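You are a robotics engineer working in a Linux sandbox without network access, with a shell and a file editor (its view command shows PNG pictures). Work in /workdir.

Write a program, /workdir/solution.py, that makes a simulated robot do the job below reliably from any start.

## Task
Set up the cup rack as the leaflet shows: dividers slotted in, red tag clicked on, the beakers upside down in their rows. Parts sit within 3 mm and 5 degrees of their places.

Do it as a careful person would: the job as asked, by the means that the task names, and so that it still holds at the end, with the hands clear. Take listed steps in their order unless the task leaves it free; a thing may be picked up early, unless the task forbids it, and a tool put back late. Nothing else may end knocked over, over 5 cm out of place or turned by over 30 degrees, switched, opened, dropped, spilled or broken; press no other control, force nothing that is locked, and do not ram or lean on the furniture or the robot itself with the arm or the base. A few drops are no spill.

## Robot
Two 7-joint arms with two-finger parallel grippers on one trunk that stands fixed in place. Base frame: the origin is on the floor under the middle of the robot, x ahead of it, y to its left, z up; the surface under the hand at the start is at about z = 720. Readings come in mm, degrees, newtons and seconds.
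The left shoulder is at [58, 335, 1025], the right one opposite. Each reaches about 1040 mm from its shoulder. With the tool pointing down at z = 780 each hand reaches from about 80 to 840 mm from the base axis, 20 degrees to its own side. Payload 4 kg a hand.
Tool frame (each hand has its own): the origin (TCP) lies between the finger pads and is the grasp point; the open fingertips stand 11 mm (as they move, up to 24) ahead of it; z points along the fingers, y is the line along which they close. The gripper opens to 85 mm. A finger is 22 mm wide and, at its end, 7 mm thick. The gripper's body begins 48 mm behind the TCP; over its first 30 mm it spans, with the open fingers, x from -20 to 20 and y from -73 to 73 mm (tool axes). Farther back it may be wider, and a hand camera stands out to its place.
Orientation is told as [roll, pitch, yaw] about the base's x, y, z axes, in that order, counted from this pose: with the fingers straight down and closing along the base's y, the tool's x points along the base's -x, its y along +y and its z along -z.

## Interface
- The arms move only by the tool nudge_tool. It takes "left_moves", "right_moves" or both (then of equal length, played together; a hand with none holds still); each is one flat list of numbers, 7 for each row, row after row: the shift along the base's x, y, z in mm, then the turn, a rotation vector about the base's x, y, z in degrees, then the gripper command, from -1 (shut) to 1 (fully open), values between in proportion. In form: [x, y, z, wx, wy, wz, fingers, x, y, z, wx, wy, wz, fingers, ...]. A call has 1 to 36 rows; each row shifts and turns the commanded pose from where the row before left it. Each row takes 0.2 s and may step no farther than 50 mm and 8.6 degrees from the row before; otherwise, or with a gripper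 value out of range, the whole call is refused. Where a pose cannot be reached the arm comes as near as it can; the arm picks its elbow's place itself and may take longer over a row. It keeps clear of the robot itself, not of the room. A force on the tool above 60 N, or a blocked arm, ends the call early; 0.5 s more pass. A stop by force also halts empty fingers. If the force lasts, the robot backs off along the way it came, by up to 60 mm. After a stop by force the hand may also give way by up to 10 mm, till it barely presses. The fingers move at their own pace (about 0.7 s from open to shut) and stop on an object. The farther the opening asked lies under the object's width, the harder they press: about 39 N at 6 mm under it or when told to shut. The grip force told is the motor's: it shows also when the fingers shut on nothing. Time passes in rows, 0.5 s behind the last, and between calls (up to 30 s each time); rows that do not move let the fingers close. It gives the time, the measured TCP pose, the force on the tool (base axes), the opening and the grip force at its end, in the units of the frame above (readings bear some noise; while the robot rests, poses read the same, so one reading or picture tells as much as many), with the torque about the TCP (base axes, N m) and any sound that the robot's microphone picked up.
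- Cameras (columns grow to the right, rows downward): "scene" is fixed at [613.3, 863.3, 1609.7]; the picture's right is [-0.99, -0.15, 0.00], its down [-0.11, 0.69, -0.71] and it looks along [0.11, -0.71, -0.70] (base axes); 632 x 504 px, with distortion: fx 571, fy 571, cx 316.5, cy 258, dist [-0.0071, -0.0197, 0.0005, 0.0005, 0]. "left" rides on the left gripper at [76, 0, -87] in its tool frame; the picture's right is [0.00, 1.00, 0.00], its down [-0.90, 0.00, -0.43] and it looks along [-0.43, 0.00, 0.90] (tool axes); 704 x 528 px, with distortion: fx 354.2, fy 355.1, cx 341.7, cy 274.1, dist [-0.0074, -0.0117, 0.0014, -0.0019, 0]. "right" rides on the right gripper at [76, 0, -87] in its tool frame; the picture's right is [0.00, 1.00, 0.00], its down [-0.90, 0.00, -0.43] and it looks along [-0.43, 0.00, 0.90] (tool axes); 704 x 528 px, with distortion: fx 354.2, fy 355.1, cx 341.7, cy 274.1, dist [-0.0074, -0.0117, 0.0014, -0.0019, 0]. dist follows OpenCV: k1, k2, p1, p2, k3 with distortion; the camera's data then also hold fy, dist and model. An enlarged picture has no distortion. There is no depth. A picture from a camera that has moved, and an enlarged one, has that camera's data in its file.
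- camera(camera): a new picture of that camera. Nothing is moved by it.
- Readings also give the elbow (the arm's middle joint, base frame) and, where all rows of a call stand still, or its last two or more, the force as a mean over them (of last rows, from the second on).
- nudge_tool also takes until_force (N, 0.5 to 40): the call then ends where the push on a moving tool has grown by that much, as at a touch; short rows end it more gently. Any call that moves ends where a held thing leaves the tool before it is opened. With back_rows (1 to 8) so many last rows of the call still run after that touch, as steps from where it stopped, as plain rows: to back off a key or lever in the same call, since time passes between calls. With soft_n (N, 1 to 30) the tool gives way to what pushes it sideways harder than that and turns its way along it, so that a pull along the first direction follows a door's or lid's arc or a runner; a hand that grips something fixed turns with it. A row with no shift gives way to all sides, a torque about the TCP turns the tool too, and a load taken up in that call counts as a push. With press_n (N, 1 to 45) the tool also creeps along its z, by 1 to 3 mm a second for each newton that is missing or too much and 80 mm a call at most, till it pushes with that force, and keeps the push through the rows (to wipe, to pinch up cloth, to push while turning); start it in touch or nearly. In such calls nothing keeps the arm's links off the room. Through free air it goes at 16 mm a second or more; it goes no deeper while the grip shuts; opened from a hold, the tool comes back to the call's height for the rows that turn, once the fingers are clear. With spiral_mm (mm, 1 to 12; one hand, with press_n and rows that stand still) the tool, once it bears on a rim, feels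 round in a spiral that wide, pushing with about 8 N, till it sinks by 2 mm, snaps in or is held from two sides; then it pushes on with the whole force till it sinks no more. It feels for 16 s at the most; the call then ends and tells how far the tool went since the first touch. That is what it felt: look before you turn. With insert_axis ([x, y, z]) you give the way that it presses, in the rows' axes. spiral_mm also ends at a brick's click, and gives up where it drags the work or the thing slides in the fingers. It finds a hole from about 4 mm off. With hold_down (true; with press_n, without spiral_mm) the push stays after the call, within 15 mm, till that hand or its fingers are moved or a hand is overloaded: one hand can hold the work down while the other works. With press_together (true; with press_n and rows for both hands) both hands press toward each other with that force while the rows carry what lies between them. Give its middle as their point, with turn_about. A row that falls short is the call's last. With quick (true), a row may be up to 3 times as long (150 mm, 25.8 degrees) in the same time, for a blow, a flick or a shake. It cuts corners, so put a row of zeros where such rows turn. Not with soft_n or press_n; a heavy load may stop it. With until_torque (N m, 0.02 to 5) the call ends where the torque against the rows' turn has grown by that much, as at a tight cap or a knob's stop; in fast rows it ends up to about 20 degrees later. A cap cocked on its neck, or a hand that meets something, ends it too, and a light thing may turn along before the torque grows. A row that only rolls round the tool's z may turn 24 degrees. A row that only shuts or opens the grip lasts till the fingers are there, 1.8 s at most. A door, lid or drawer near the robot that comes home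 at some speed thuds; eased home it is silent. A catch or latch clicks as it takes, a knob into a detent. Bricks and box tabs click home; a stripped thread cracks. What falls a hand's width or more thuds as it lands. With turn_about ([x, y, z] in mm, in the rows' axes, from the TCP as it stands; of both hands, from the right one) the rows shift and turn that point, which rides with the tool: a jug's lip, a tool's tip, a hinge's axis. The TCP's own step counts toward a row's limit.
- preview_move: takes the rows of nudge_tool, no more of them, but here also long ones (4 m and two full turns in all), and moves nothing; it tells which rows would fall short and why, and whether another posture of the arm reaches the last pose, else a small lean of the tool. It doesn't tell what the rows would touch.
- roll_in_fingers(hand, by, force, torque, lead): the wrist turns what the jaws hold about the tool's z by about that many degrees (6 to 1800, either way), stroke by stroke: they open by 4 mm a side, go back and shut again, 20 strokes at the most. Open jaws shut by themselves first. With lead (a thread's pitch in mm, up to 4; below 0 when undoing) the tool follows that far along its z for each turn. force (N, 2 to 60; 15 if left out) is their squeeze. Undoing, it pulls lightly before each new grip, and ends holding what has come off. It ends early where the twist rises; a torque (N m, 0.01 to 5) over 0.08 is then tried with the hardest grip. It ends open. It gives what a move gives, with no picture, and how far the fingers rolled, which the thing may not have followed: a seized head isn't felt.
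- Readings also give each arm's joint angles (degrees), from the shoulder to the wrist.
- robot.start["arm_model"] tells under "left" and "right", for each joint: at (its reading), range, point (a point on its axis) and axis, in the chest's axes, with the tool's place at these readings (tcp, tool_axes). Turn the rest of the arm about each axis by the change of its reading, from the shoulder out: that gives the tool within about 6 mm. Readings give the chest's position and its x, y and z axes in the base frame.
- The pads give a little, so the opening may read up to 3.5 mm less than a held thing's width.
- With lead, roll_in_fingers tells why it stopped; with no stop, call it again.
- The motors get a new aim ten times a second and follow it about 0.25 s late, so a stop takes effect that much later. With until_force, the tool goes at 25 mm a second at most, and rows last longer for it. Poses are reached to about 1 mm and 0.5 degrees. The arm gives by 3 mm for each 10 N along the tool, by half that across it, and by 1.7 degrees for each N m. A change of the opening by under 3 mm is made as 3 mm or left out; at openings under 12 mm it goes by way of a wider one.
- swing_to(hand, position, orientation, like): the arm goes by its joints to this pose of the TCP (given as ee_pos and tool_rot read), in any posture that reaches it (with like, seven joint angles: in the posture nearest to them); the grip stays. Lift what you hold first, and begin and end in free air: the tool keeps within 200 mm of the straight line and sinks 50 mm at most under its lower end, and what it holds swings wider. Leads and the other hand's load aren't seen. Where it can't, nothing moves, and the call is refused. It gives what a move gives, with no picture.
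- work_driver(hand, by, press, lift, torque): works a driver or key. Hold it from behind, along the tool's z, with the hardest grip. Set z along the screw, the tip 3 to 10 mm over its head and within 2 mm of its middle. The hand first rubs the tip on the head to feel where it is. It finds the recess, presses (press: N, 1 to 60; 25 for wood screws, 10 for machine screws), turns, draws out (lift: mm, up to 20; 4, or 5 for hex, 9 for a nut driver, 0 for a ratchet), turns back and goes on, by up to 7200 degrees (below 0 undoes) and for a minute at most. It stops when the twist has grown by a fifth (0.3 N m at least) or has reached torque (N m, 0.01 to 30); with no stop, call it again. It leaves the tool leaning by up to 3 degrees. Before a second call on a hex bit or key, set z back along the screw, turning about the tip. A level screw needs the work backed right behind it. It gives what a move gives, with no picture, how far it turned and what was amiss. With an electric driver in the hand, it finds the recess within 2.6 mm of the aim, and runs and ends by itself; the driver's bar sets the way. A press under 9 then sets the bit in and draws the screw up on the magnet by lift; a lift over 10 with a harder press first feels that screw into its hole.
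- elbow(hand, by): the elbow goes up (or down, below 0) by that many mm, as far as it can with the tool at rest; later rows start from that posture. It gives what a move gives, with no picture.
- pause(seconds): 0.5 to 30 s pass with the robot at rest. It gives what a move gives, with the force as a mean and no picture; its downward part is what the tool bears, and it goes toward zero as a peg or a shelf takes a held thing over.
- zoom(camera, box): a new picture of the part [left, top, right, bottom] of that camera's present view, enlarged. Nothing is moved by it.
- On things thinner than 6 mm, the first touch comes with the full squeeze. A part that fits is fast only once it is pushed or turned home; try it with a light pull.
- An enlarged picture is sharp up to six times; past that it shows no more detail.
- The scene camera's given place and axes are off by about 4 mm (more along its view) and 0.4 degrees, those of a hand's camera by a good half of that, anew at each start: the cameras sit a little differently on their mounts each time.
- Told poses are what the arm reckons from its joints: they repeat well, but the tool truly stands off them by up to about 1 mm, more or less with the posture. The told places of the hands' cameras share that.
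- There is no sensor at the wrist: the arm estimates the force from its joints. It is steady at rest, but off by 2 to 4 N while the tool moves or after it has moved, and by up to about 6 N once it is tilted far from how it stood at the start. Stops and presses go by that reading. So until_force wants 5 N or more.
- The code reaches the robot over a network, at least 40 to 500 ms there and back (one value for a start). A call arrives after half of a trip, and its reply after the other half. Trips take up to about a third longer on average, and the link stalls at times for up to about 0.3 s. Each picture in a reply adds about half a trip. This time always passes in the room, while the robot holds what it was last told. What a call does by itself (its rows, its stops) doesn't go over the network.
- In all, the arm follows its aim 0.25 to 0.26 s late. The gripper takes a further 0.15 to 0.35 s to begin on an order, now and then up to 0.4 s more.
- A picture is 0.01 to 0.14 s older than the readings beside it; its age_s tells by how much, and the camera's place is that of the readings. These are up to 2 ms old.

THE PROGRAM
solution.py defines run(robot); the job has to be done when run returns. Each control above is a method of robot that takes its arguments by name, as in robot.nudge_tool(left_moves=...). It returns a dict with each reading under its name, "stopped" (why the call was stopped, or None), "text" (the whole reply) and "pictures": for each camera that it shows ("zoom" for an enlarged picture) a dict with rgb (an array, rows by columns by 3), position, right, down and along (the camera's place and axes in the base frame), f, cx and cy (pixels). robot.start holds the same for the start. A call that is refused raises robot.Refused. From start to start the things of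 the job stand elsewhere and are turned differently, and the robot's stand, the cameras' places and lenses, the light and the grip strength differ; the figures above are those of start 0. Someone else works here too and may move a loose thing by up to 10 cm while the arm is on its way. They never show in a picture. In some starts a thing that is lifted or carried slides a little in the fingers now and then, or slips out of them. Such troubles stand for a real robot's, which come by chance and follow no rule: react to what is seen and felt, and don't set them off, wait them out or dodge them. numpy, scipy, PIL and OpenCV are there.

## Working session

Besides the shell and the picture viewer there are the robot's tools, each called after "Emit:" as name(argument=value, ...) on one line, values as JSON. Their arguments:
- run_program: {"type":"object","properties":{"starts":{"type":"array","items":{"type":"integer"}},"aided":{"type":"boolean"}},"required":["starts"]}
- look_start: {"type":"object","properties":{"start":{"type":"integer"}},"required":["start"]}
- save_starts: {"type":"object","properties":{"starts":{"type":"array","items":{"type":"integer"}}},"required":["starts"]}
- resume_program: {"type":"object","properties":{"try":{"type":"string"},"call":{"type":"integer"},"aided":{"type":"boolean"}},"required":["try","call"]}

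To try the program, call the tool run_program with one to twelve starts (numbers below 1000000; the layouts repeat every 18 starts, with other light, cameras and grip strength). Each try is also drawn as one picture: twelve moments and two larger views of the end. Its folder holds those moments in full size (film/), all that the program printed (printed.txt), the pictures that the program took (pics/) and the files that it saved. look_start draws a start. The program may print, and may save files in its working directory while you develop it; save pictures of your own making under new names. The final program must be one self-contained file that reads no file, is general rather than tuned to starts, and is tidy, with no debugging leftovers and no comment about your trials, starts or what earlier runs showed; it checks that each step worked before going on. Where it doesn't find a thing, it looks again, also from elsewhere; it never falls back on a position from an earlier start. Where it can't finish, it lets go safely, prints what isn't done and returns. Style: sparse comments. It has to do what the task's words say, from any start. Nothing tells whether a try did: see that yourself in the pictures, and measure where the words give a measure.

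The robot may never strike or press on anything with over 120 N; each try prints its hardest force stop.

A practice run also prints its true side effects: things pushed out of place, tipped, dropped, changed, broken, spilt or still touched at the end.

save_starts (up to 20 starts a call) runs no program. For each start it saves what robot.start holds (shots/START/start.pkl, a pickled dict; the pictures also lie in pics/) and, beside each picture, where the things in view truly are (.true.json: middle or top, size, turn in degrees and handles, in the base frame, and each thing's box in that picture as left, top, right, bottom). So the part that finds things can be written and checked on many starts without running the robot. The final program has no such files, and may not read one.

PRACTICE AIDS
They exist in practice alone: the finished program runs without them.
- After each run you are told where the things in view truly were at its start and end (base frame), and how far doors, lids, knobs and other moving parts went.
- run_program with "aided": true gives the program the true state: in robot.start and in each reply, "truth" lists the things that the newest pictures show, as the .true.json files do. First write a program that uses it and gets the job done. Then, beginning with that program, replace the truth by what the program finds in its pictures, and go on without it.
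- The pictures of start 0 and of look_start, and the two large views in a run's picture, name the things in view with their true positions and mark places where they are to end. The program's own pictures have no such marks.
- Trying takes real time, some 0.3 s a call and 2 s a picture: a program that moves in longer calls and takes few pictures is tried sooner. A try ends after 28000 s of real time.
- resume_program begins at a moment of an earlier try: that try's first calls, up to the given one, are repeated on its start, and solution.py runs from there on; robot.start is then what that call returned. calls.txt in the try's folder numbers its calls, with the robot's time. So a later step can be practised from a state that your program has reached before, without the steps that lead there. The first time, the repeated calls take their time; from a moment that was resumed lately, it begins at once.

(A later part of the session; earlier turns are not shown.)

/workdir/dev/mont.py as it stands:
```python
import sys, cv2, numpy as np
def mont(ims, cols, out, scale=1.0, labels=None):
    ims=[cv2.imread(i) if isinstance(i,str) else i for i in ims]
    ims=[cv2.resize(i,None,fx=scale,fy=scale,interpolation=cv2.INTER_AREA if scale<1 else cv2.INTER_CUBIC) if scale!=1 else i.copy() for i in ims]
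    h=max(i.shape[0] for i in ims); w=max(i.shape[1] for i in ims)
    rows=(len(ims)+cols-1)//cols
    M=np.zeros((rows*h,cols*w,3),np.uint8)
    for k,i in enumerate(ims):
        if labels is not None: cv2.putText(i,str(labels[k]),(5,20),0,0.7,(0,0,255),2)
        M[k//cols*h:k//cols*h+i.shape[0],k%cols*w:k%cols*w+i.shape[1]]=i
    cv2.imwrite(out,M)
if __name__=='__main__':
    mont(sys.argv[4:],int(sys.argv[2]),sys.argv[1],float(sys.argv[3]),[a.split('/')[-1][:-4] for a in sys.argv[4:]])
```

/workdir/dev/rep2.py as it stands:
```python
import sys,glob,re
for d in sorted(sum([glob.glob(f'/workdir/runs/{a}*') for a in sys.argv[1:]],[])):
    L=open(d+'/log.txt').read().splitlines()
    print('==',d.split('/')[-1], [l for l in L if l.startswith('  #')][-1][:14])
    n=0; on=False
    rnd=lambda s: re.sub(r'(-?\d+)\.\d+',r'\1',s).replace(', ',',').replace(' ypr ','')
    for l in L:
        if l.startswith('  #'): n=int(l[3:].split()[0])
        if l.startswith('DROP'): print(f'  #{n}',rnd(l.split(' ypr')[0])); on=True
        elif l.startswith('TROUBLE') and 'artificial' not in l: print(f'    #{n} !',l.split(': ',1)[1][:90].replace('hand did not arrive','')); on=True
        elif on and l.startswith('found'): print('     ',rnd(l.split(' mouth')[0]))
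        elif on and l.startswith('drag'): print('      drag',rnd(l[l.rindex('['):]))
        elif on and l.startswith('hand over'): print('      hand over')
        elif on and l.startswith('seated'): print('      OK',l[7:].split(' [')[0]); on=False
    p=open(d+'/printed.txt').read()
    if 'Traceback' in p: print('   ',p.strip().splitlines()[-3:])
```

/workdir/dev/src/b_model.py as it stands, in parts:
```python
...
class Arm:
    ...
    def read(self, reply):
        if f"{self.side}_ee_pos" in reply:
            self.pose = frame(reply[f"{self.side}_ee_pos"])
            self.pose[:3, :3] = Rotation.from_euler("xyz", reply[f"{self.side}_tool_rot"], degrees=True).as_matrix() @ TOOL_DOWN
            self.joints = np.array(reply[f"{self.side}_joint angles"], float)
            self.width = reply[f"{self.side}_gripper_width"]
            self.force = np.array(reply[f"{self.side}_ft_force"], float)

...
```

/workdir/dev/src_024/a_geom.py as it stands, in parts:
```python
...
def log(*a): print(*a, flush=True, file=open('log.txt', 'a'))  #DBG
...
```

Emit:
run_program(starts=[0,1,2,3,4,7], aided=true)

```text
start 0: the program ran to its end; ended at 1535 s after 682 calls; force stops 0; side effects: none; picture: runs/025_start0/film.png
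truly, at the start (base frame, mm): 
truly, at the end (base frame, mm): cup rack middle [718.0, 34.0, 747.0], turned -90.0 degrees; long divider middle [761.0, 34.0, 749.0], turned 90.0 degrees; long divider middle [692.0, 34.0, 749.0], turned 90.0 degrees; short divider middle [727.0, 102.0, 749.0], turned -180.0 degrees; short divider middle [726.0, 33.0, 749.0], turned -180.0 degrees; short divider middle [727.0, -35.0, 749.0], turned -180.0 degrees; espresso beaker middle [616.0, -260.0, 763.0], turned 1.0 degrees; espresso beaker middle [614.0, -186.0, 763.0], turned 1.0 degrees; espresso beaker middle [761.0, -333.0, 763.0], turned 0.0 degrees; espresso beaker middle [617.0, -334.0, 763.0], turned 1.0 degrees; espresso beaker middle [835.0, -255.0, 763.0], turned 1.0 degrees; espresso beaker middle [833.0, -181.0, 763.0], turned 1.0 degrees; espresso beaker middle [803.0, -305.0, 751.0], turned 40.0 degrees; espresso beaker middle [760.0, -183.0, 763.0], turned 1.0 degrees; espresso beaker middle [796.0, 69.0, 765.0], turned 101.0 degrees; espresso beaker middle [795.0, 0.0, 765.0], turned 16.0 degrees
front long divider: artificial drop
red tag: artificial drop
brown beaker 1: the right hand did not arrive (stopped in row 10 (right hand): the held thing left the tool; the commanded pose is now the measured one)
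brown beaker 1: no arm can bring it there
brown beaker 2: artificial drop
green beaker 1: the fingers did not close on it
green beaker 1: it had to be drawn into the open first
green beaker 1: it had to be drawn into the open first
green beaker 1: it had to be drawn into the open first
green beaker 1: it had to be drawn into the open first
green beaker 1: it had to be drawn into the open first
green beaker 1: it had to be drawn into the open first
green beaker 1: it had to be drawn into the open first
green beaker 1: it had to be drawn into the open first
green beaker 1: it had to be drawn into the open first
Traceback (most recent call last):
  File "solution.py", line 2222, in run
    job.complete(seat)
    ~~~~~~~~~~~~^^^^^^
  File "solution.py", line 2125, in complete
    raise Trouble(f"the {seat.name} could not be put in")
<run_path>.Trouble: the green beaker 1 could not be put in

start 1: the program ran to its end; ended at 1027 s after 486 calls; force stops 0; side effects: rack tag on the floor; picture: runs/025_start1/film.png
truly, at the start (base frame, mm): 
truly, at the end (base frame, mm): 
front long divider: artificial drop
red tag: artificial drop
red tag: it was not found
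red tag: it was not found
red tag: it was not found
red tag: it was not found
red tag: it was not found
red tag: it was not found
red tag: it was not found
red tag: it was not found
red tag: it was not found
Traceback (most recent call last):
  File "solution.py", line 2222, in run
    job.complete(seat)
    ~~~~~~~~~~~~^^^^^^
  File "solution.py", line 2125, in complete
    raise Trouble(f"the {seat.name} could not be put in")
<run_path>.Trouble: the red tag could not be put in

start 2: the program ran to its end; ended at 1364 s after 660 calls; force stops 0; side effects: none; picture: runs/025_start2/film.png
truly, at the start (base frame, mm): cup rack middle [717.0, -16.0, 747.0], turned -90.0 degrees; long divider middle [715.0, 361.0, 747.0], turned -175.0 degrees; long divider middle [718.0, 323.0, 747.0], turned -175.0 degrees; short divider middle [757.0, 286.0, 747.0], turned -175.0 degrees; short divider middle [761.0, 247.0, 747.0], turned -175.0 degrees; short divider middle [764.0, 207.0, 747.0], turned -175.0 degrees; espresso beaker middle [617.0, -306.0, 763.0], turned 0.0 degrees; espresso beaker middle [617.0, -232.0, 763.0], turned 0.0 degrees; espresso beaker middle [763.0, -380.0, 763.0], turned 0.0 degrees; espresso beaker middle [617.0, -380.0, 763.0], turned 0.0 degrees; espresso beaker middle [836.0, -306.0, 763.0], turned 0.0 degrees; espresso beaker middle [836.0, -232.0, 763.0], turned 0.0 degrees; espresso beaker middle [763.0, -306.0, 763.0], turned 0.0 degrees; espresso beaker middle [763.0, -232.0, 763.0], turned 0.0 degrees; espresso beaker middle [690.0, -306.0, 763.0], turned 0.0 degrees; espresso beaker middle [690.0, -232.0, 763.0], turned 0.0 degrees
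truly, at the end (base frame, mm): cup rack middle [717.0, -16.0, 747.0], turned -90.0 degrees; long divider middle [760.0, -16.0, 749.0], turned 90.0 degrees; long divider middle [692.0, -16.0, 749.0], turned 90.0 degrees; short divider middle [726.0, 53.0, 749.0], turned -180.0 degrees; short divider middle [726.0, -16.0, 749.0], turned 180.0 degrees; short divider middle [726.0, -85.0, 749.0], turned 180.0 degrees; espresso beaker middle [658.0, -50.0, 765.0], turned 30.0 degrees; espresso beaker middle [657.0, 19.0, 765.0], turned -89.0 degrees; espresso beaker middle [656.0, 88.0, 765.0], turned 30.0 degrees; espresso beaker middle [656.0, -120.0, 765.0], turned 45.0 degrees; espresso beaker middle [725.0, -118.0, 765.0], turned 29.0 degrees; espresso beaker middle [725.0, 87.0, 765.0], turned 44.0 degrees; espresso beaker middle [726.0, -50.0, 765.0], turned 23.0 degrees; espresso beaker middle [727.0, 19.0, 765.0], turned 30.0 degrees; espresso beaker middle [795.0, 20.0, 765.0], turned 42.0 degrees; espresso beaker middle [794.0, -49.0, 765.0], turned 14.0 degrees
front long divider: artificial drop
red tag: artificial drop
brown beaker 2: artificial drop
brown beaker 2: it does not go in
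green beaker 3: artificial drop
white beaker 2: artificial drop
white beaker 2: it does not go in

start 3: the program ran to its end; ended at 1125 s after 695 calls; force stops 0; side effects: none; picture: runs/025_start3/film.png
truly, at the start (base frame, mm): 
truly, at the end (base frame, mm): cup rack middle [718.0, -16.0, 747.0], turned -90.0 degrees; long divider middle [761.0, -16.0, 749.0], turned 90.0 degrees; long divider middle [692.0, -16.0, 749.0], turned 90.0 degrees; short divider middle [727.0, 53.0, 749.0], turned -180.0 degrees; short divider middle [726.0, -16.0, 749.0], turned -180.0 degrees; short divider middle [727.0, -86.0, 749.0], turned -180.0 degrees; espresso beaker middle [657.0, -50.0, 765.0], turned 29.0 degrees; espresso beaker middle [656.0, 20.0, 765.0], turned 35.0 degrees; espresso beaker middle [657.0, 89.0, 765.0], turned 29.0 degrees; espresso beaker middle [657.0, -119.0, 765.0], turned 45.0 degrees; espresso beaker middle [726.0, -119.0, 765.0], turned 14.0 degrees; espresso beaker middle [725.0, 89.0, 765.0], turned 44.0 degrees; espresso beaker middle [726.0, -52.0, 765.0], turned -100.0 degrees; espresso beaker middle [726.0, 18.0, 765.0], turned 29.0 degrees; espresso beaker middle [796.0, 19.0, 765.0], turned -47.0 degrees; espresso beaker middle [795.0, -118.0, 765.0], turned 29.0 degrees
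front long divider: artificial drop
red tag: artificial drop
brown beaker 1: it does not go in
brown beaker 2: artificial drop
brown beaker 3: it is no longer where it was
green beaker 3: artificial drop
white beaker 2: artificial drop
white beaker 2: it does not go in
white beaker 2: it does not go in
white beaker 2: it does not go in

start 4: the program ran to its end; ended at 947 s after 517 calls; force stops 0; side effects: none; picture: runs/025_start4/film.png
truly, at the start (base frame, mm): 
truly, at the end (base frame, mm): cup rack middle [718.0, 34.0, 747.0], turned -90.0 degrees; long divider middle [761.0, 34.0, 749.0], turned 90.0 degrees; long divider middle [692.0, 34.0, 749.0], turned 90.0 degrees; short divider middle [727.0, 102.0, 749.0], turned 180.0 degrees; short divider middle [727.0, 33.0, 749.0], turned 180.0 degrees; short divider middle [727.0, -36.0, 749.0], turned -180.0 degrees; espresso beaker middle [656.0, 0.0, 765.0], turned 30.0 degrees; espresso beaker middle [658.0, 69.0, 765.0], turned 149.0 degrees; espresso beaker middle [657.0, 139.0, 765.0], turned 32.0 degrees; espresso beaker middle [657.0, -68.0, 765.0], turned 31.0 degrees; espresso beaker middle [726.0, 70.0, 765.0], turned 31.0 degrees; espresso beaker middle [727.0, 136.0, 765.0], turned 30.0 degrees; espresso beaker middle [726.0, 0.0, 765.0], turned 32.0 degrees; espresso beaker middle [726.0, -70.0, 765.0], turned 16.0 degrees; espresso beaker middle [795.0, 0.0, 765.0], turned 1.0 degrees; espresso beaker middle [795.0, -69.0, 765.0], turned 16.0 degrees
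front long divider: artificial drop
red tag: the fingers did not close on it
solution.py:1775: UserWarning: Gimbal lock detected. Setting third angle to zero since it is not possible to uniquely determine all angles.
  goal = self.take(transfers(self.world, self.arms, part, goals, choices))
red tag: artificial drop
brown beaker 2: artificial drop
green beaker 3: artificial drop
white beaker 2: artificial drop

start 7: the program ran to its end; ended at 863 s after 451 calls; force stops 0; side effects: none; picture: runs/025_start7/film.png
truly, at the start (base frame, mm): 
truly, at the end (base frame, mm): cup rack middle [579.0, -439.0, 747.0], turned -135.0 degrees; long divider middle [561.0, -420.0, 749.0], turned -135.0 degrees; long divider middle [610.0, -469.0, 749.0], turned 45.0 degrees; short divider middle [634.0, -396.0, 749.0], turned 135.0 degrees; short divider middle [586.0, -445.0, 749.0], turned 135.0 degrees; short divider middle [536.0, -493.0, 749.0], turned 135.0 degrees; espresso beaker middle [286.0, -589.0, 763.0], turned -43.0 degrees; espresso beaker middle [337.0, -535.0, 763.0], turned -43.0 degrees; espresso beaker middle [343.0, -743.0, 763.0], turned -43.0 degrees; espresso beaker middle [236.0, -644.0, 763.0], turned -43.0 degrees; espresso beaker middle [610.0, -420.0, 765.0], turned 15.0 degrees; espresso beaker middle [658.0, -372.0, 765.0], turned 2.0 degrees; espresso beaker middle [394.0, -688.0, 763.0], turned -43.0 degrees; espresso beaker middle [506.0, -520.0, 781.0], turned -13.0 degrees; espresso beaker middle [559.0, -566.0, 765.0], turned -13.0 degrees; espresso beaker middle [707.0, -420.0, 765.0], turned -25.0 degrees
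front long divider: artificial drop
red tag: artificial drop
red tag: the fingers did not close on it
brown beaker 2: artificial drop
green beaker 3: artificial drop
green beaker 3: it is no longer where it was
green beaker 3: it is no longer where it was
green beaker 3: it is no longer where it was
green beaker 3: it is no longer where it was
green beaker 3: it is no longer where it was
green beaker 3: it is no longer where it was
green beaker 3: it is no longer where it was
green beaker 3: it is no longer where it was
green beaker 3: it is no longer where it was
Traceback (most recent call last):
  File "solution.py", line 2222, in run
    job.complete(seat)
    ~~~~~~~~~~~~^^^^^^
  File "solution.py", line 2125, in complete
    raise Trouble(f"the {seat.name} could not be put in")
<run_path>.Trouble: the green beaker 3 could not be put in
```

```bash
cd /workdir; python3 dev/rep2.py 025_ | cut -c1-130 | uniq | head -150
```

```text
== 025_start0   #682 1535.0 
  #36 DROP front long divider 2 [705,199,807]
      found long [694,202,773][130,3,-87] stray
      hand over
      OK front long divider
  #151 DROP red tag 0 [564,79,810]
      found tag [562,81,726][-152,-0,90] 
      OK red tag
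    #197 ! the right  (stopped in row 10 (right hand): the held thing left the too
      found brown [830,-252,779][57,1,162] stray
      hand over
    #315 ! no arm can bring it there
      found brown [655,-73,765][-46,7,178] stray
      hand over
      OK brown beaker 1
  #392 DROP brown beaker 2 1 [710,-194,851]
      found brown [731,-220,782][-107,65,-67] stray
      found green [776,-272,771][170,-24,-14] stray
      hand over
      OK brown beaker 2
    #508 ! the fingers did not close on it
      found green [810,-303,751][-37,-83,172] stray
      drag [-28  28   0. ]
    #527 ! it had to be drawn into the open first
      found green [809,-304,752][-137,10,-97] stray
      drag [-27  28   0. ]
    #546 ! it had to be drawn into the open first
      found green [808,-305,751][41,3,95] stray
      drag [ 13 -15.    0. ]
    #565 ! it had to be drawn into the open first
      found green [807,-305,753][-151,56,-106] stray
      drag [ 13 -14   0. ]
    #584 ! it had to be drawn into the open first
      found green [807,-305,752][-143,36,-99] stray
      drag [-40  44   0. ]
    #604 ! it had to be drawn into the open first
      found green [806,-306,751][-162,73,-112] stray
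      drag [-38  46   0. ]
    #623 ! it had to be drawn into the open first
      found green [805,-305,750][-146,25,-95] stray
      drag [-35  48   0. ]
    #643 ! it had to be drawn into the open first
      found green [805,-305,751][10,-75,114] stray
      drag [-33  49   0. ]
    #662 ! it had to be drawn into the open first
      found green [804,-305,751][-154,46,-98] stray
      drag [-31  51   0. ]
    #682 ! it had to be drawn into the open first
    ['  File "solution.py", line 2125, in complete', '    raise Trouble(f"the {seat.name} could not be put in")', '<run_path>.Trou
== 025_start1   #485 1026.3 
  #37 DROP front long divider 2 [702,160,806]
      OK front long divider
  #148 DROP red tag 2 [568,-41,827]
    #191 ! it was not found
    #229 ! it was not found
    #264 ! it was not found
    #300 ! it was not found
    #335 ! it was not found
    #373 ! it was not found
    #408 ! it was not found
    #445 ! it was not found
    #485 ! it was not found
    ['  File "solution.py", line 2125, in complete', '    raise Trouble(f"the {seat.name} could not be put in")', '<run_path>.Trou
== 025_start2   #660 1363.7 
  #36 DROP front long divider 2 [687,-11,805]
      found long [689,-11,769][-89,9,-0] stray
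      OK front long divider
  #143 DROP red tag 1 [591,130,821]
      found tag [591,132,735][78,-90,61] stray
      found tag [573,2,726][-150,-0,90] 
      OK red tag
  #228 DROP brown beaker 2 2 [779,-40,852]
      found brown [800,-56,779][-63,25,-40] stray
      hand over
    #290 ! it does not go in
      found brown [797,16,777][94,-5,52] stray
      hand over
      OK brown beaker 2
  #424 DROP green beaker 3 1 [754,-230,833]
      OK green beaker 3
  #491 DROP white beaker 2 1 [636,-123,832]
      found white [663,-127,780][99,-20,54] stray
      hand over
    #554 ! it does not go in
      found white [663,19,780][73,24,54] stray
      hand over
      OK white beaker 2
== 025_start3   #695 1125.2 
  #37 DROP front long divider 2 [704,88,806]
      found long [729,340,741][171,0,90] stray
      hand over
      OK front long divider
  #162 DROP red tag 0 [557,42,776]
      found tag [552,30,726][-151,0,90] 
      OK red tag
    #234 ! it does not go in
      OK brown beaker 1
  #270 DROP brown beaker 2 2 [787,-5,853]
      found brown [794,24,777][149,38,46] stray
      OK brown beaker 2
    #321 ! it is no longer where it was
      OK brown beaker 3
  #431 DROP green beaker 3 2 [728,-61,822]
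      found green [729,-45,779][22,30,-52] stray
      OK green beaker 3
  #538 DROP white beaker 2 1 [625,-204,833]
    #568 ! it does not go in
    #599 ! it does not go in
    #630 ! it does not go in
      OK white beaker 2
== 025_start4   #517 946.9 m
  #36 DROP front long divider 2 [700,117,807]
      found long [676,104,760][114,-12,-94] stray
      hand over
      OK front long divider
    #163 ! the fingers did not close on it
      found tag [670,256,731][96,0,90] 
  #178 DROP red tag 0 [671,256,793]
      found tag [661,239,731][123,0,90] 
      found tag [576,10,726][-149,0,90] 
      OK red tag
  #275 DROP brown beaker 2 0 [689,-185,782]
      OK brown beaker 2
  #376 DROP green beaker 3 0 [763,-183,818]
      OK green beaker 3
  #446 DROP white beaker 2 2 [650,26,831]
      found white [661,-4,779][-120,54,-25] stray
      OK white beaker 2
== 025_start7   #450 863.2 m
  #46 DROP front long divider 1 [741,-282,806]
      found long [728,-278,770][-80,-1,86] stray
      hand over
      OK front long divider
  #180 DROP red tag 0 [520,-261,769]
      found tag [512,-261,726][104,-0,90] 
      found tag [512,-260,726][-165,-0,90] 
    #214 ! the fingers did not close on it
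      found tag [559,-225,726][-165,-0,90] 
      OK red tag
  #271 DROP brown beaker 2 2 [658,-472,853]
      OK brown beaker 2
  #374 DROP green beaker 3 2 [537,-503,841]
    #386 ! it is no longer where it was
    #394 ! it is no longer where it was
    #402 ! it is no longer where it was
    #410 ! it is no longer where it was
    #418 ! it is no longer where it was
    #426 ! it is no longer where it was
    #434 ! it is no longer where it was
    #442 ! it is no longer where it was
```

```bash
cd /workdir; cat > dev/slips.py <<'EOF'
import glob,re,sys
import numpy as np
tot=0
for d in sorted(glob.glob('/workdir/runs/*')):
    try: L=open(d+'/log.txt').read().splitlines()
    except: continue
    g=0; kind=''; gp=None; takes=0
    for l in L:
        if l.startswith('take '): kind=l.split()[1]; takes+=1
        m=re.match(r'  #(\d+) ([\d.]+) move (\w+) (\d+) rows to \[(.*?)\] off \[(.*?)\]',l)
        if m:
            p=np.array(m.group(5).split(),float)+np.array(m.group(6).split(),float)
            if 'left the tool' in l:
                print(d.split('/')[-1],'#'+m.group(1),kind,'take no',takes,'after %.1fs'%(float(m.group(2))-g),'moved',(p-gp).round() if gp is not None else None, 'at',p.round(), re.search(r'heard.*',l).group(0) if 'heard' in l else '')
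            last=p
        if l.startswith('  gripped'): g=float(l.split()[-1]); gp=last
    tot+=takes
print(tot,'takes')
EOF
python3 dev/slips.py
```

```text
012_start5 #152 green take no 10 after 250.5s moved None at [ 821. -188.  891.] 
016_start5 #61 long take no 2 after 145.8s moved None at [670. 372. 803.] 
018_start0 #157 tag take no 8 after 254.9s moved None at [558.  57. 876.] heard: thud
018_start0 #308 green take no 17 after 471.8s moved None at [720.  64. 860.] 
018_start5 #101 short take no 5 after 158.8s moved None at [744. 291. 801.] 
019_start4 #54 short take no 3 after 1.5s moved [ 0.  1. 14.] at [756. 250. 795.] 
019_start4 #90 short take no 5 after 3.4s moved [ -6. -31.  59.] at [750. 219. 837.] 
019_start4 #155 tag take no 8 after 5.2s moved [-11. -88.  89.] at [588. 238. 845.] heard: thud
019_start6 #308 white take no 17 after 2.7s moved [ 1. 19. 70.] at [ 611. -224.  870.] 
020_start12 #76 short take no 4 after 4.4s moved [ -17. -170.   60.] at [728.  66. 838.] 
020_start15 #17 long take no 1 after 5.5s moved [-192. -268.   60.] at [ 602. -471.  838.] 
020_start25 #18 long take no 1 after 5.7s moved [-196. -263.   60.] at [ 615. -463.  837.] 
022_start21 #77 short take no 4 after 3.7s moved [ -19. -139.   58.] at [739. 110. 838.] 
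022_start21 #113 short take no 6 after 1.6s moved [ 1.  0. 15.] at [735. 167. 788.] 
025_start0 #197 brown take no 9 after 3.9s moved [-12. 140.  89.] at [ 812. -191.  886.] 
025_start3 #43 long take no 2 after 16.8s moved [-4.  1. 13.] at [716. 331. 792.] 
712 takes
```

```bash
cd /workdir; cat > dev/cut.sh <<'EOF'
#!/bin/bash
# run from to
awk -v a=$2 -v b=$3 '/^  #/{n=substr($1,2)+0} n>=a&&n<=b' /workdir/runs/$1/log.txt | sed -E 's/np.float64//g; s/ off \[[^]]*\] [0-9.]*//; s/ q \[[^]]*\]//; s/([0-9]\.[0-9])[0-9]+/\1/g; s/ rows to//; s/ move//; s/\{.until_force.: ([0-9]+)\}/uf\1/; s/: the force on the tool changed.*//; s/ +/ /g; s/, /,/g; s/\[ /[/g' | cut -c1-${4:-170}
EOF
chmod +x dev/cut.sh; dev/cut.sh 025_start0 197 316 | grep -v "^ #.*w 8[45]" | grep -v "^ \["
```

```text
 #197 386.0 right 23 [784.9 131.2 887.5] w 36.8 F [-0.1 1.3 1.5] stopped in row 10 (right hand): the held thing left the tool; the commanded pose is now the measured one 
TROUBLE brown beaker 1: the right hand did not arrive (stopped in row 10 (right hand): the held thing left the tool; the commanded pose is now the measured one)
CHECKPOINT 197
 #198 387.2 right 1 [811.6 -190.9 886.2] w 57.5 F [0. 1.2 1.6] 
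 #199 388.4 right 3 [811.5 -190.8 916.2] w 57.5 F [1.8 1.5 3.7] 
 #200 389.2 right 1 [811.5 -190.8 926.2] w 57.5 F [0.7 2.4 2.5] 
 rack [726.8,33.7,718.7] ypr [-90.1,-0.1,0.1] share 0.9
noted [('brown',687,-184,764),('green',760,-183,764),('white',613,-187,761)]
noted [('brown',688,-186,764),('brown',690,-260,764),('brown',691,-334,764),('green',761,-185,764),('green',762,-259,764),('green',834,-184,764),('white',614,-187,760),('
 study brown [814.5,-254.1,787.4] ypr [19.1,-15.2,-29.2] votes [0.4] [11.9] eye [884.3 -156.5 985.8]
 study brown [831.1,-249.0,790.6] ypr [153.6,8.0,-179.6] votes [0.8] [22.9] eye [757.2 -356.5 984.6]
 study brown [827.5,-250.9,787.7] ypr [56.4,2.1,164.0] votes [0.6] [17.4] eye [735.2 -195.7 983.6]
found brown [830.1,-252.7,779.9] ypr [57.9,1.2,162.5] stray mouth 144.0
 study green [898.4,-292.3,788.7] ypr [-162.8,19.0,-0.3] votes [-0.1] [-4.6] eye [825.7 -315.4 985.2]
 study green [906.5,-199.0,754.0] ypr [5.0,-7.7,90.5] votes [-0.0] [-1.4] eye [882.1 -238.1 984.7]
 swung left [-60. -15. -44. 125. -45. 27. 46.] [-55. -13. -41. 125. -41. 26. 43.] ['clock: 468.9']
 swung right [-24. -10. -18. 125. -19. 21. 20.] [-20. -10. -14. 125. -17. 20. 18.] ['clock: 483.2']
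 swung right [42. -11. -1. 126. -3. 20. 4.] [41. -10. -2. 126. -4. 20. 4.] ['clock: 496.0']
 #248 513.6 right 15 [808.7 -240.6 861.4] w 69.3 F [-0.9 1.3 2.6] 
take brown right cost 4.4 [830.1,-252.7,779.9] ypr [57.9,1.2,162.5] -> [830.4,-253.3,779.9] ypr [60.8,1.2,162.5] share 0.3 hold [-5.3,-3.1,-37.3] ypr [30.0,7.1,0.0] 55.9
 #250 515.4 right 1 [810.4 -242.7 843.5] w 69.3 F [1.9 1.6 0.8] 
 #251 517.4 right 7 [816.1 -249.3 813.6] w 69.3 F [0. 3. 4.2] uf8 
 #252 519.4 right 1 [816.1 -249.3 813.6] w 52.7 F [-0.6 0.4 9.9] 
 gripped at 519.4
 #253 522.2 right 11 [815.6 -249.2 864.7] w 52.7 F [-1.9 0.7 1.8] uf25 
 #254 523.5 right 3 [815.6 -249.2 919.9] w 52.7 F [0.3 0. 0. ] 
hand over [657.6,25.3,981.8] ypr [4.3,42.4,-92.3] [-1.1,-4.3,37.3] ypr [75.0,-12.0,180.0]
 #256 533.4 right 29 [656.1 -15.1 987.2] w 52.7 F [1. 0.7 3.1] 
 in the air [3.3,7.3,-3.9] ypr [20.8,-3.2,1.6] 0.7
 #260 544.4 left 4 [656.7 113.2 986.4] w 70.3 F [1.4 -3.5 0.4] uf8 
 #261 547.4 left 12 [653.7 57.8 976.9] w 70.3 F [1. -1. 1.4] uf8 
 #262 548.9 left 1 [653.7 57.8 976.9] w 37.2 F [1. -1.2 1.3] 
 #263 550.1 left 1 [653.7 57.8 976.9] w 57.1 F [1.1 -1.6 0.9] 
 #264 551.9 left 6 [656.9 116.9 987. ] w 57.1 F [0.1 -3.2 0.7] 
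 #265 553.0 left 2 [660.1 175.9 997.1] w 57.1 F [1.3 -3.2 0.4] 
 #266 558.0 left 21 [422.1 270.7 920. ] w 57.1 F [1.5 0.9 1.2] 
 hand over failed: the fingers did not close on it
 #267 558.9 left 1 [422.1 270.7 920. ] w 57.1 F [0.7 0.6 1.1] 
hand over [657.6,25.3,977.6] ypr [8.5,53.8,-89.2] [-1.1,-4.3,37.3] ypr [75.0,-12.0,180.0]
 #268 561.9 right 2 [657. -10.6 990.7] w 52.7 F [1.2 0.7 2. ] 
 in the air [-0.6,-0.0,0.0] ypr [-3.9,-1.5,0.2] 0.8
 #272 570.9 left 3 [651.3 117.2 992.8] w 70.3 F [0.7 -1.6 0.5] uf8 
 #273 573.9 left 12 [653.1 62.1 981.5] w 70.3 F [-0.8 -0.5 1.4] uf8 
 #274 575.3 left 1 [653.1 62.1 981.5] w 37.2 F [-0.7 -1.7 1.5] 
 #275 576.8 left 1 [653.1 62.1 981.5] w 57.1 F [-0.6 -1.7 1.5] 
 #276 578.6 left 6 [651.2 120.9 993.6] w 57.1 F [0.8 -4.9 1. ] 
 #277 579.6 left 2 [649.4 179.6 1005.7] w 57.1 F [-1.1 -0.8 0.9] 
 #278 584.5 left 20 [422.1 270.7 920. ] w 57.1 F [-0.3 0.1 0.3] 
 hand over failed: the fingers did not close on it
 #279 585.4 left 1 [422.1 270.7 920. ] w 57.1 F [-0.1 -0.3 0.4] 
hand over [657.6,25.3,979.1] ypr [11.0,47.4,-87.5] [-0.0,-4.5,37.3] ypr [90.0,-12.0,180.0]
 #280 588.2 right 1 [657.1 -10.7 991.5] w 52.7 F [1.4 2.4 1.3] 
 in the air [-3.4,1.2,21.9] ypr [-4.7,-2.8,-2.6] 0.8
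 #284 597.8 left 3 [639.3 137. 992.9] w 70.3 F [-0.5 -2.2 1.2] uf8 
 #285 600.8 left 12 [644.2 82. 982.6] w 70.3 F [0.8 -1.1 2.4] uf8 
 #286 602.1 left 1 [644.2 82. 982.6] w 37.2 F [0.3 -1.2 1.9] 
 #287 603.3 left 1 [644.2 82. 982.6] w 57.1 F [0.3 -1.2 1.8] 
 #288 605.1 left 6 [639. 140.7 993.6] w 57.1 F [0.4 -3. 0.6] 
 #289 606.1 left 2 [633.8 199.5 1004.6] w 57.1 F [-0.2 -1.9 1.9] 
 #290 610.7 left 19 [422.1 399.1 920. ] w 57.1 F [0.6 -0.4 0.2] 
 hand over failed: the fingers did not close on it
 #291 611.6 left 1 [422.1 399.1 920. ] w 57.1 F [0.7 -0.4 0.3] 
hand over [657.6,25.3,956.3] ypr [10.5,76.6,-83.6] [-3.9,-2.2,37.3] ypr [30.0,-12.0,180.0]
 #292 615.6 right 6 [662.9 -31.5 968.4] w 52.7 F [2.1 1.7 1. ] 
 #293 616.4 right 1 [662.9 -31.5 968.4] w 52.7 F [1.8 0.7 1.7] 
 in the air [0.1,1.1,2.7] ypr [-2.8,0.0,-0.1] 0.7
 #297 626.7 left 3 [651.2 122.3 971.8] w 70.3 F [-0.7 -0.8 0.6] uf8 
 #298 629.8 left 12 [652.8 67.6 959.2] w 70.3 F [0.7 -2.4 1. ] uf8 
 #299 631.2 left 1 [652.8 67.6 959.2] w 37.2 F [0.6 -2.3 -0.1] 
 #300 632.4 left 1 [652.8 67.6 959.2] w 57.1 F [0.4 -2.2 -0.1] 
 #301 634.2 left 6 [651.1 126. 972.7] w 57.1 F [0.1 -3.9 0.2] 
 #302 636.0 left 2 [649.3 184.4 986.1] w 57.1 F [0.4 -1.8 0.2] 
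 #303 642.9 left 27 [325.8 559.9 1150. ] w 57.1 F [-0.5 0.1 0.1] 
 hand over failed: the fingers did not close on it
 #304 643.8 left 1 [325.8 559.9 1150. ] w 57.1 F [-0.4 0.1 0.3] 
hand over [657.6,25.3,957.5] ypr [9.3,75.2,-84.6] [-3.9,-2.2,37.3] ypr [30.0,-12.0,180.0]
 #305 646.7 right 1 [664.2 -34.2 969.9] w 52.7 F [3.4 1.6 0.4] 
 in the air [0.2,0.0,1.0] ypr [-3.6,0.1,0.0] 0.7
 #309 658.9 left 3 [652. 119. 973.1] w 70.3 F [-0.2 -1.1 1.9] uf8 
 #310 662.0 left 12 [654. 64.3 960.6] w 70.3 F [-0.5 -2.4 0.5] uf8 
 #311 663.5 left 1 [654. 64.3 960.6] w 37.2 F [-0.4 -2.2 0.6] 
 #312 664.7 left 1 [654. 64.3 960.6] w 57.1 F [0.2 -2.3 0.9] 
 #313 666.5 left 6 [651.8 122.7 973.9] w 57.1 F [0.2 -3.5 0. ] 
 #314 667.7 left 2 [649.7 181.2 987.3] w 57.1 F [0.3 -3.1 1.6] 
 #315 674.6 left 27 [325.8 559.9 1150. ] w 57.1 F [-0.1 0.8 0.8] 
 hand over failed: the fingers did not close on it
TROUBLE brown beaker 1: no arm can bring it there
CHECKPOINT 315
 #316 680.8 right 42 [664.2 -34.2 761.4] w 52.7 F [4.5 1.2 -0.1] uf6 stopped in row 28 (right hand)
```

```bash
cd /workdir; ls runs/025_start0/fit_2[0-6]* | tr '\n' ' '; python3 dev/mont.py /tmp/m.png 3 0.8 runs/025_start0/fit_2{08,10,12,49,58,59}.jpg 2>&1 | tail -1
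```

```text
runs/025_start0/fit_202.jpg runs/025_start0/fit_204.jpg runs/025_start0/fit_206.jpg runs/025_start0/fit_208.jpg runs/025_start0/fit_210.jpg runs/025_start0/fit_212.jpg runs/025_start0/fit_249.jpg runs/025_start0/fit_258.jpg runs/025_start0/fit_259.jpg 
```

View /tmp/m.png

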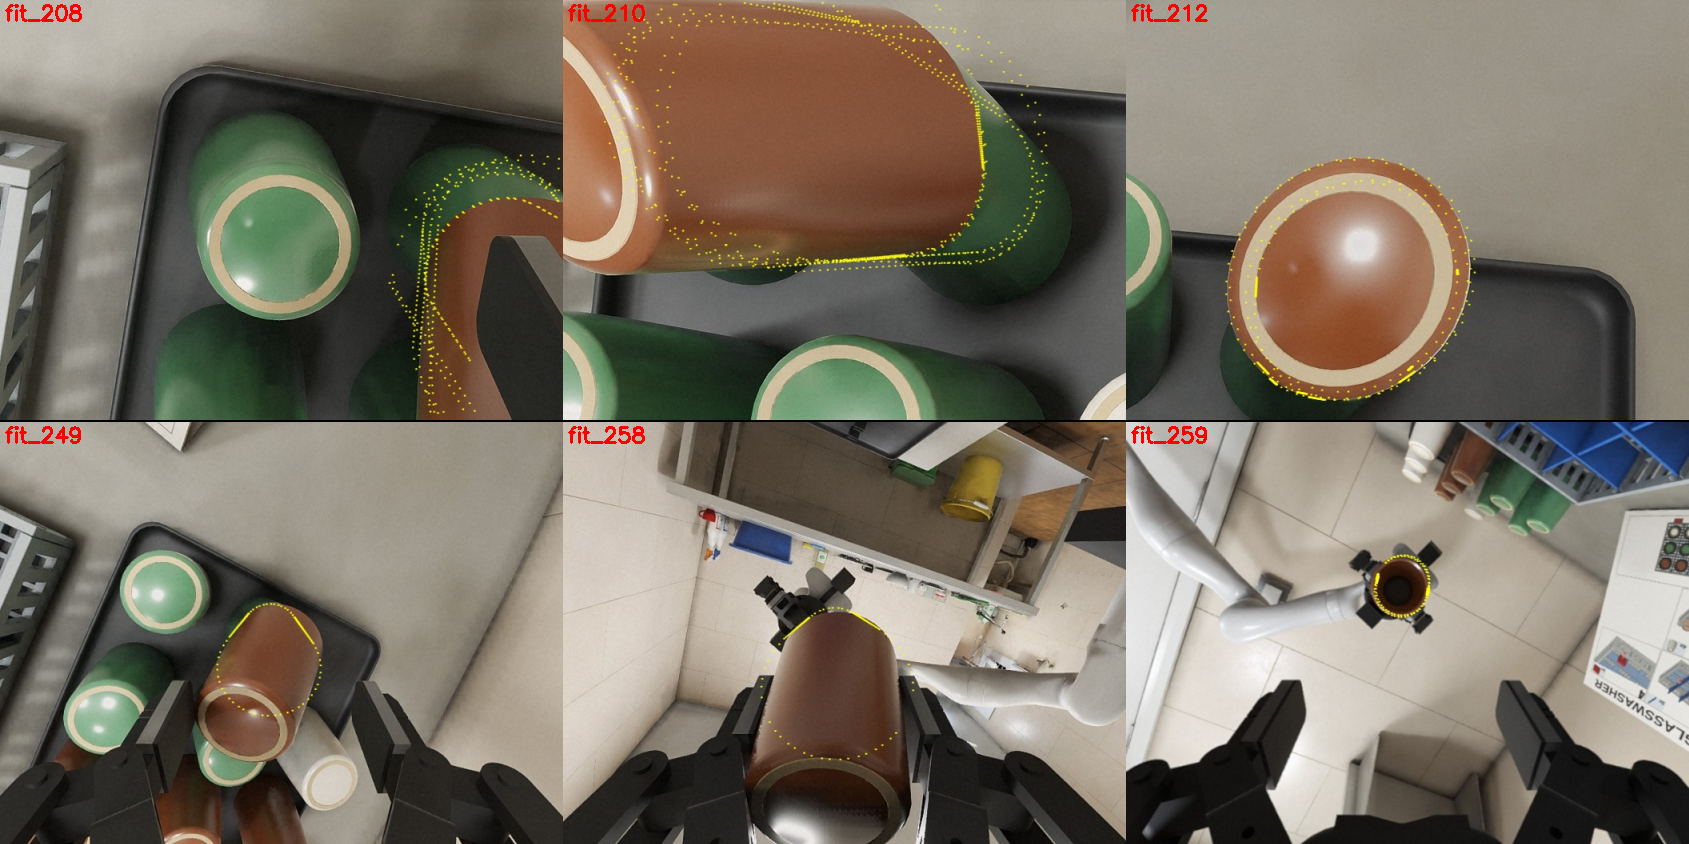

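```bash
cd /workdir; ls runs/025_start0/fit_5[0-2]* | tr '\n' ' '; dev/cut.sh 025_start0 500 527 | grep -v "^ #.*w 8[45]" | grep -v "^ \[" | grep -v "^noted"; python3 dev/mont.py /tmp/m.png 3 0.8 runs/025_start0/fit_5{04,15,19}.jpg 2>&1 | tail -1
```

```text
runs/025_start0/fit_503.jpg runs/025_start0/fit_505.jpg runs/025_start0/fit_512.jpg runs/025_start0/fit_514.jpg runs/025_start0/fit_516.jpg runs/025_start0/fit_518.jpg runs/025_start0/fit_520.jpg runs/025_start0/fit_522.jpg  #500 1080.3 right 1 [787.8 -70.3 798.7] w 57.1 F [1.4 0.6 0.8] 
 #501 1081.5 right 3 [787.7 -70.2 828.7] w 57.1 F [1.1 1.3 1.5] 
 #502 1082.3 right 1 [787.7 -70.2 847.9] w 57.1 F [-0.7 1.5 1.8] 
 rack [727.5,32.2,718.7] ypr [-90.0,-0.2,0.1] share 0.9
seated brown beaker 4 [-0.5,-0.8,0.6] ypr [105.0,0.0,0.0] share 0.9
CHECKPOINT 503
 #504 1098.1 right 8 [763. -262.9 845.4] w 60.5 F [0.1 1.5 2.1] 
take green right cost 2.9 [776.1,-272.0,771.9] ypr [170.1,-24.8,-14.9] -> [776.1,-272.0,771.9] ypr [170.1,-24.8,-14.9] share 0.0 hold [12.3,-7.1,-2.5] ypr [150.0,-28.7,-1
 #506 1099.6 right 1 [766.3 -262.6 806.6] w 66.4 F [-0.5 2.4 4.2] 
 #507 1101.6 right 7 [766.2 -262.7 775.4] w 66.4 F [-0.7 0.5 2.6] uf8 
 #508 1102.8 right 1 [766.2 -262.7 775.4] w 43.3 F [-0.7 0.5 2.6] 
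TROUBLE green beaker 1: the fingers did not close on it
CHECKPOINT 508
 #509 1104.0 right 1 [766.2 -262.7 775.4] w 53.1 F [-0.7 0.5 2.7] 
 #510 1105.5 right 4 [763. -263. 845.4] w 53.1 F [0.2 1.9 0. ] 
 rack [726.7,33.5,718.8] ypr [-90.1,-0.2,0.1] share 0.9
 study green [809.4,-300.0,751.0] ypr [50.1,-79.8,92.8] votes [0.5] [14.4] eye [774.8 -143.9 992.5]
 study green [809.6,-302.5,751.2] ypr [-52.8,-77.6,-170.2] votes [0.5] [15.5] eye [811.4 -365.1 981.9]
 study green [809.4,-303.1,749.2] ypr [-40.8,-79.8,178.8] votes [0.4] [12.7] eye [572.2 -298.9 989. ]
found green [810.0,-303.5,751.8] ypr [-37.3,-83.2,172.7] stray mouth 135.3
 #523 1150.1 right 2 [790.4 -292.4 849.2] w 0.0 F [-0.6 0.7 1.6] 
drag [790.3,-292.4,809.2] ypr [0.0,-20.0,180.0] [-28.4 28.1 0. ]
 #524 1151.0 right 1 [790.4 -292.4 824.2] w 0.0 F [1.3 1.5 2.2] 
 #525 1152.5 right 4 [790.4 -292.4 804.2] w 0.0 F [-0.9 0.6 4.4] uf5 
 #526 1154.7 right 8 [761.9 -264.3 804.2] w 0.0 F [0.4 -0.3 2.4] {'press_n': 7,'insert_axis': [0.0,0.0,-1.0]} 
 #527 1155.8 right 2 [761.7 -265.5 840.5] w 0.0 F [1.1 2.7 2.3] 
TROUBLE green beaker 1: it had to be drawn into the open first
CHECKPOINT 527
```

```bash
cd /workdir; python3 dev/mont.py /tmp/m.png 3 0.8 runs/025_start0/fit_5{05,14,22}.jpg 2>&1 | tail -1
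```

```text
(no output)
```

View /tmp/m.png

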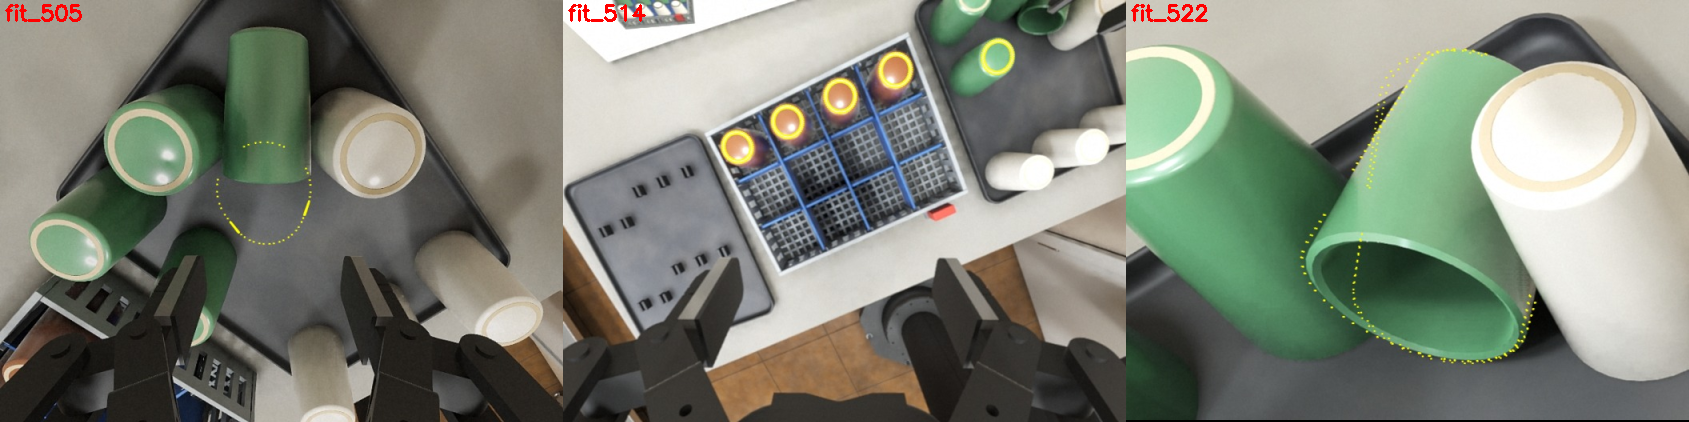

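```bash
cd /workdir; dev/cut.sh 025_start2 238 291 | grep -v "^ #.*w 8[45]" | grep -v "^noted\|rack \[" | head -48; echo; dev/cut.sh 025_start3 203 236 | grep -v "^noted\|rack \["
```

```text
 study brown [802.5,-51.6,763.0] ypr [58.9,58.0,43.2] votes [1.0] [30.6] eye [812.7 -98.5 991.3]
 study brown [795.4,-55.5,775.4] ypr [126.3,-52.0,-136.1] votes [0.9] [27.8] eye [738. 62.1 987.4]
 [800.9,-55.9,781.3] ypr [125.2,-31.4,35.5] ['0.7 8.5','0.4 5.8']
 study brown [798.0,-56.4,777.2] ypr [-52.9,28.4,-34.6] votes [0.9] [25.8] eye [611.9 -160.7 987.2]
 [800.5,-56.5,779.6] ypr [-63.5,25.8,-40.4] ['0.8 14.2','0.4 7.3']
found brown [800.5,-56.5,779.6] ypr [-63.5,25.8,-40.4] stray mouth 179.4
 #247 552.6 right 7 [794.6 -56.4 847.3] w 61.9 F [-1.1 -1.8 -0.9] 
take brown right cost 6.1 [800.5,-56.5,779.6] ypr [-63.5,25.8,-40.4] -> [800.9,-57.4,779.8] ypr [-64.4,25.8,-40.4] share 0.6 hold [-11.4,-15.2,9.8] ypr [53.3,-61.7,180.0]
 #249 554.6 right 1 [795.1 -57.2 830.4] w 61.9 F [-0.7 -1.4 0.5] 
 #250 556.7 right 7 [795.4 -57.2 799.3] w 61.9 F [-1.7 0.8 -0.5] uf8 
 #251 558.2 right 1 [795.4 -57.2 799.3] w 50.0 F [1. -1. 0.1] 
 gripped at 558.2
 #252 561.1 right 11 [795.1 -57.2 850.4] w 50.0 F [-1.2 -1.5 -2.1] uf25 
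 #253 562.4 right 3 [787.6 -59.4 893.6] w 50.0 F [-1.5 -2.1 -2.9] 
hand over [658.3,-11.4,921.2] ypr [150.7,64.9,-139.9] [-4.3,-1.1,-37.3] ypr [15.0,12.0,-0.0]
 #255 571.9 right 16 [652.1 -27.5 931.2] w 50.0 F [-2.6 0. 0.4] 
 in the air [2.1,-0.9,3.5] ypr [3.8,-1.0,-0.1] 0.7
 #259 583.1 left 4 [629.7 63.1 962.1] w 78.9 F [-1.2 0.9 0.1] uf8 
 #260 586.2 left 12 [645.5 17.2 933.9] w 78.9 F [-0.4 2. 0. ] uf8 
 #261 588.4 left 1 [645.5 17.2 933.9] w 54.1 F [1.3 2.5 -0.1] 
 #262 589.7 right 1 [652.1 -27.5 931.2] w 70.0 F [-1.9 -0.2 0.4] 
 #263 591.6 right 6 [635. -76.1 962.1] w 70.0 F [-1.2 0.7 -1. ] 
 #264 593.5 right 2 [617.8 -124.6 992.9] w 70.0 F [-1.4 2.1 0.6] 
 #265 596.5 right 11 [505.1 -412.8 980. ] w 70.0 F [-1.3 -1. -1.2] 
 #266 597.5 right 1 [505.1 -412.8 980. ] w 70.0 F [-1. -1. -1.] 
hand over [658.3,-11.4,962.7] ypr [14.2,78.8,127.9] [-10.0,-5.7,34.5] ypr [30.0,-32.0,180.0]
 #267 603.4 left 13 [671.7 23.7 970.6] w 54.1 F [-2. 0.3 -2.3] 
 in the air [-9.6,-1.9,7.2] ypr [-0.5,-9.8,5.6] 0.8
 #271 614.5 right 4 [589.7 -72.8 1004.9] w 70.0 F [-2.7 0.7 0.2] uf8 
 #272 617.7 right 12 [629.4 -41.6 980.3] w 70.0 F [-2.5 0.1 -0.9] uf8 
 #273 620.5 right 1 [629.4 -41.6 980.3] w 42.2 F [-3. 0.6 0. ] 
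 #274 621.8 left 1 [671.7 23.7 970.6] w 74.1 F [-1.9 0.5 -0.9] 
 #275 623.9 left 6 [689.6 77.9 989.1] w 74.1 F [-2. 0.6 0.3] 
 #276 625.2 left 5 [707.6 132. 1007.7] w 74.1 F [-2.1 0.9 -1.1] 
 #277 629.0 left 14 [510.9 335.6 980. ] w 74.1 F [2.6 0.1 0.8] 
 #278 635.1 right 26 [787.2 11.7 881. ] w 42.2 F [-1.4 -0.3 -0.1] 
 held [13.7,5.6,-10.6] ypr [0.0,0.0,-0.0] share 1.0 views 1
 #280 637.7 right 2 [773.3 5.7 861.6] w 42.2 F [-1.9 0.2 -0.1] 
 #281 639.8 right 10 [773.3 5.7 815.6] w 41.5 F [0.5 0.4 0.6] uf8 stopped in row 7 (right hand)
 #282 641.3 right 4 [776.9 7.6 881. ] w 41.5 F [-0.7 0. -2.1] 
 held [0.6,0.3,-2.5] ypr [0.0,0.0,-0.0] share 0.9 views 1
 #284 643.4 right 2 [772.9 5.2 864.3] w 41.5 F [-1.6 -1.1 -2.7] 
 #285 645.4 right 10 [772.9 5.2 818.3] w 41.1 F [-1.7 0.2 0. ] uf8 stopped in row 6 (right hand)
 #286 646.9 right 4 [773.3 6. 881. ] w 41.1 F [-1.3 0.8 -2.3] 
 held [0.4,0.4,-1.1] ypr [0.0,0.0,-0.0] share 0.9 views 1
 #288 649.0 right 2 [772.2 5.3 865.2] w 41.1 F [-2.1 -0.6 -1.2] 
 #289 651.2 right 10 [772.2 5.3 819.2] w 41.1 F [-0.8 1.9 1. ] uf8 stopped in row 8 (right hand)
 #290 652.7 right 4 [773.3 6.2 881. ] w 41.1 F [-1.3 -0.8 -1.1] 

 #203 389.5 right 1 [825.9 -388.5 798.4] w 45.4 F [0.4 -1.2 -1. ] 
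 gripped at 389.5
 #204 390.7 right 3 [825.9 -388.5 813.4] w 45.4 F [-0.4 -0.3 -1.4] uf25 
 #205 395.9 right 23 [788.9 76.7 887.6] w 45.4 F [-0.1 -1.3 -1.7] 
 held [-0.7,0.1,-0.3] ypr [0.0,-0.0,-0.0] share 0.9 views 1
 #207 397.9 right 3 [788.7 77.7 853. ] w 45.4 F [-1.6 -1.6 -1. ] 
 #208 400.5 right 10 [788.7 77.7 807. ] w 45.4 F [0.1 -1.5 -1.5] uf8 
 #209 401.5 right 2 [788.7 77.7 798. ] w 45.4 F [-0.9 -2.5 2.4] uf7 
 #210 402.3 right 1 [788.7 77.7 801.9] w 45.4 F [0.3 -1.9 -1.7] 
 #211 403.5 right 1 [788.7 77.7 801.9] w 56.5 F [-0.4 -1.4 -0.6] 
 #212 404.9 right 3 [788.6 77.7 831.9] w 56.5 F [-0.2 -1.1 -0.9] 
 #213 405.8 right 1 [788.6 77.7 847.7] w 56.5 F [-0.4 -0.7 0.5] 
seated brown beaker 1 [-0.2,-1.9,1.0] ypr [150.0,0.0,0.0] share 0.9
 #215 408.1 right 1 [788.1 77.1 847.7] w 56.5 F [-0.5 -0.8 0.2] 
take brown right cost 4.4 [793.6,87.1,763.5] ypr [60.3,0.3,0.1] -> [793.6,87.2,765.4] ypr [60.3,0.3,0.1] share 0.9 hold [-11.5,0.0,34.5] ypr [0.0,-32.0,180.0] 47
 #217 409.8 right 1 [788.1 77.2 830. ] w 59.0 F [0.8 0.3 -0.6] 
 #218 411.6 right 6 [788.1 77.3 800. ] w 59.0 F [-0.7 -0.7 0.6] uf8 
 #219 413.6 right 1 [788.1 77.3 800. ] w 45.7 F [-0.7 -0.7 0.9] 
 gripped at 413.6
 #220 414.6 right 2 [788.1 77.3 805.1] w 45.7 F [-0.1 -1.6 -1.7] uf25 
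 #221 415.6 right 2 [790. 77. 804.] w 45.7 F [0. -1.1 -0.8] 
 held [-0.1,-0.2,-1.0] ypr [0.0,-0.0,-0.0] share 0.9 views 1
 #223 417.2 right 1 [790.8 79.3 804. ] w 45.7 F [1. -1.2 -1. ] 
 #224 418.0 right 1 [791. 78.8 804. ] w 45.7 F [0.9 -1.3 -1.1] 
 #225 419.4 right 3 [791. 78.8 792.5] w 45.7 F [-0.3 -1.8 0.8] uf7 stopped in row 3 (right hand)
 #226 420.3 right 1 [790.9 79.6 804. ] w 45.7 F [0. -1.5 -0.4] 
 held [0.3,0.0,1.0] ypr [-0.0,0.0,-0.0] share 0.9 views 1
 #228 421.8 right 1 [791.4 79.7 804. ] w 45.7 F [0. -1.3 -1.1] 
 #229 422.8 right 2 [791.4 79.7 797.7] w 45.7 F [-2.7 -3. 4.8] uf8 
 #230 423.6 right 1 [791.4 79.7 804. ] w 45.7 F [0. -1. -1.5] 
 held [-0.2,-0.0,-0.1] ypr [0.0,-0.0,-0.0] share 0.9 views 1
 #232 425.2 right 1 [791.6 79.9 804. ] w 45.7 F [0. -1. -1.5] 
 #233 426.2 right 2 [791.6 79.9 797.1] w 45.7 F [-3.5 -3. 5.3] uf8 
 #234 427.0 right 1 [791.6 79.9 804. ] w 45.7 F [0.1 -0.6 -1.4] 
TROUBLE brown beaker 1: it does not go in
CHECKPOINT 234
 #235 428.2 right 3 [788.1 77.3 805.1] w 45.7 F [0.6 -0.8 -2.5] 
 #236 430.0 right 2 [787.7 78.2 827.8] w 45.7 F [0.4 -0.2 -2.1] uf10 
```

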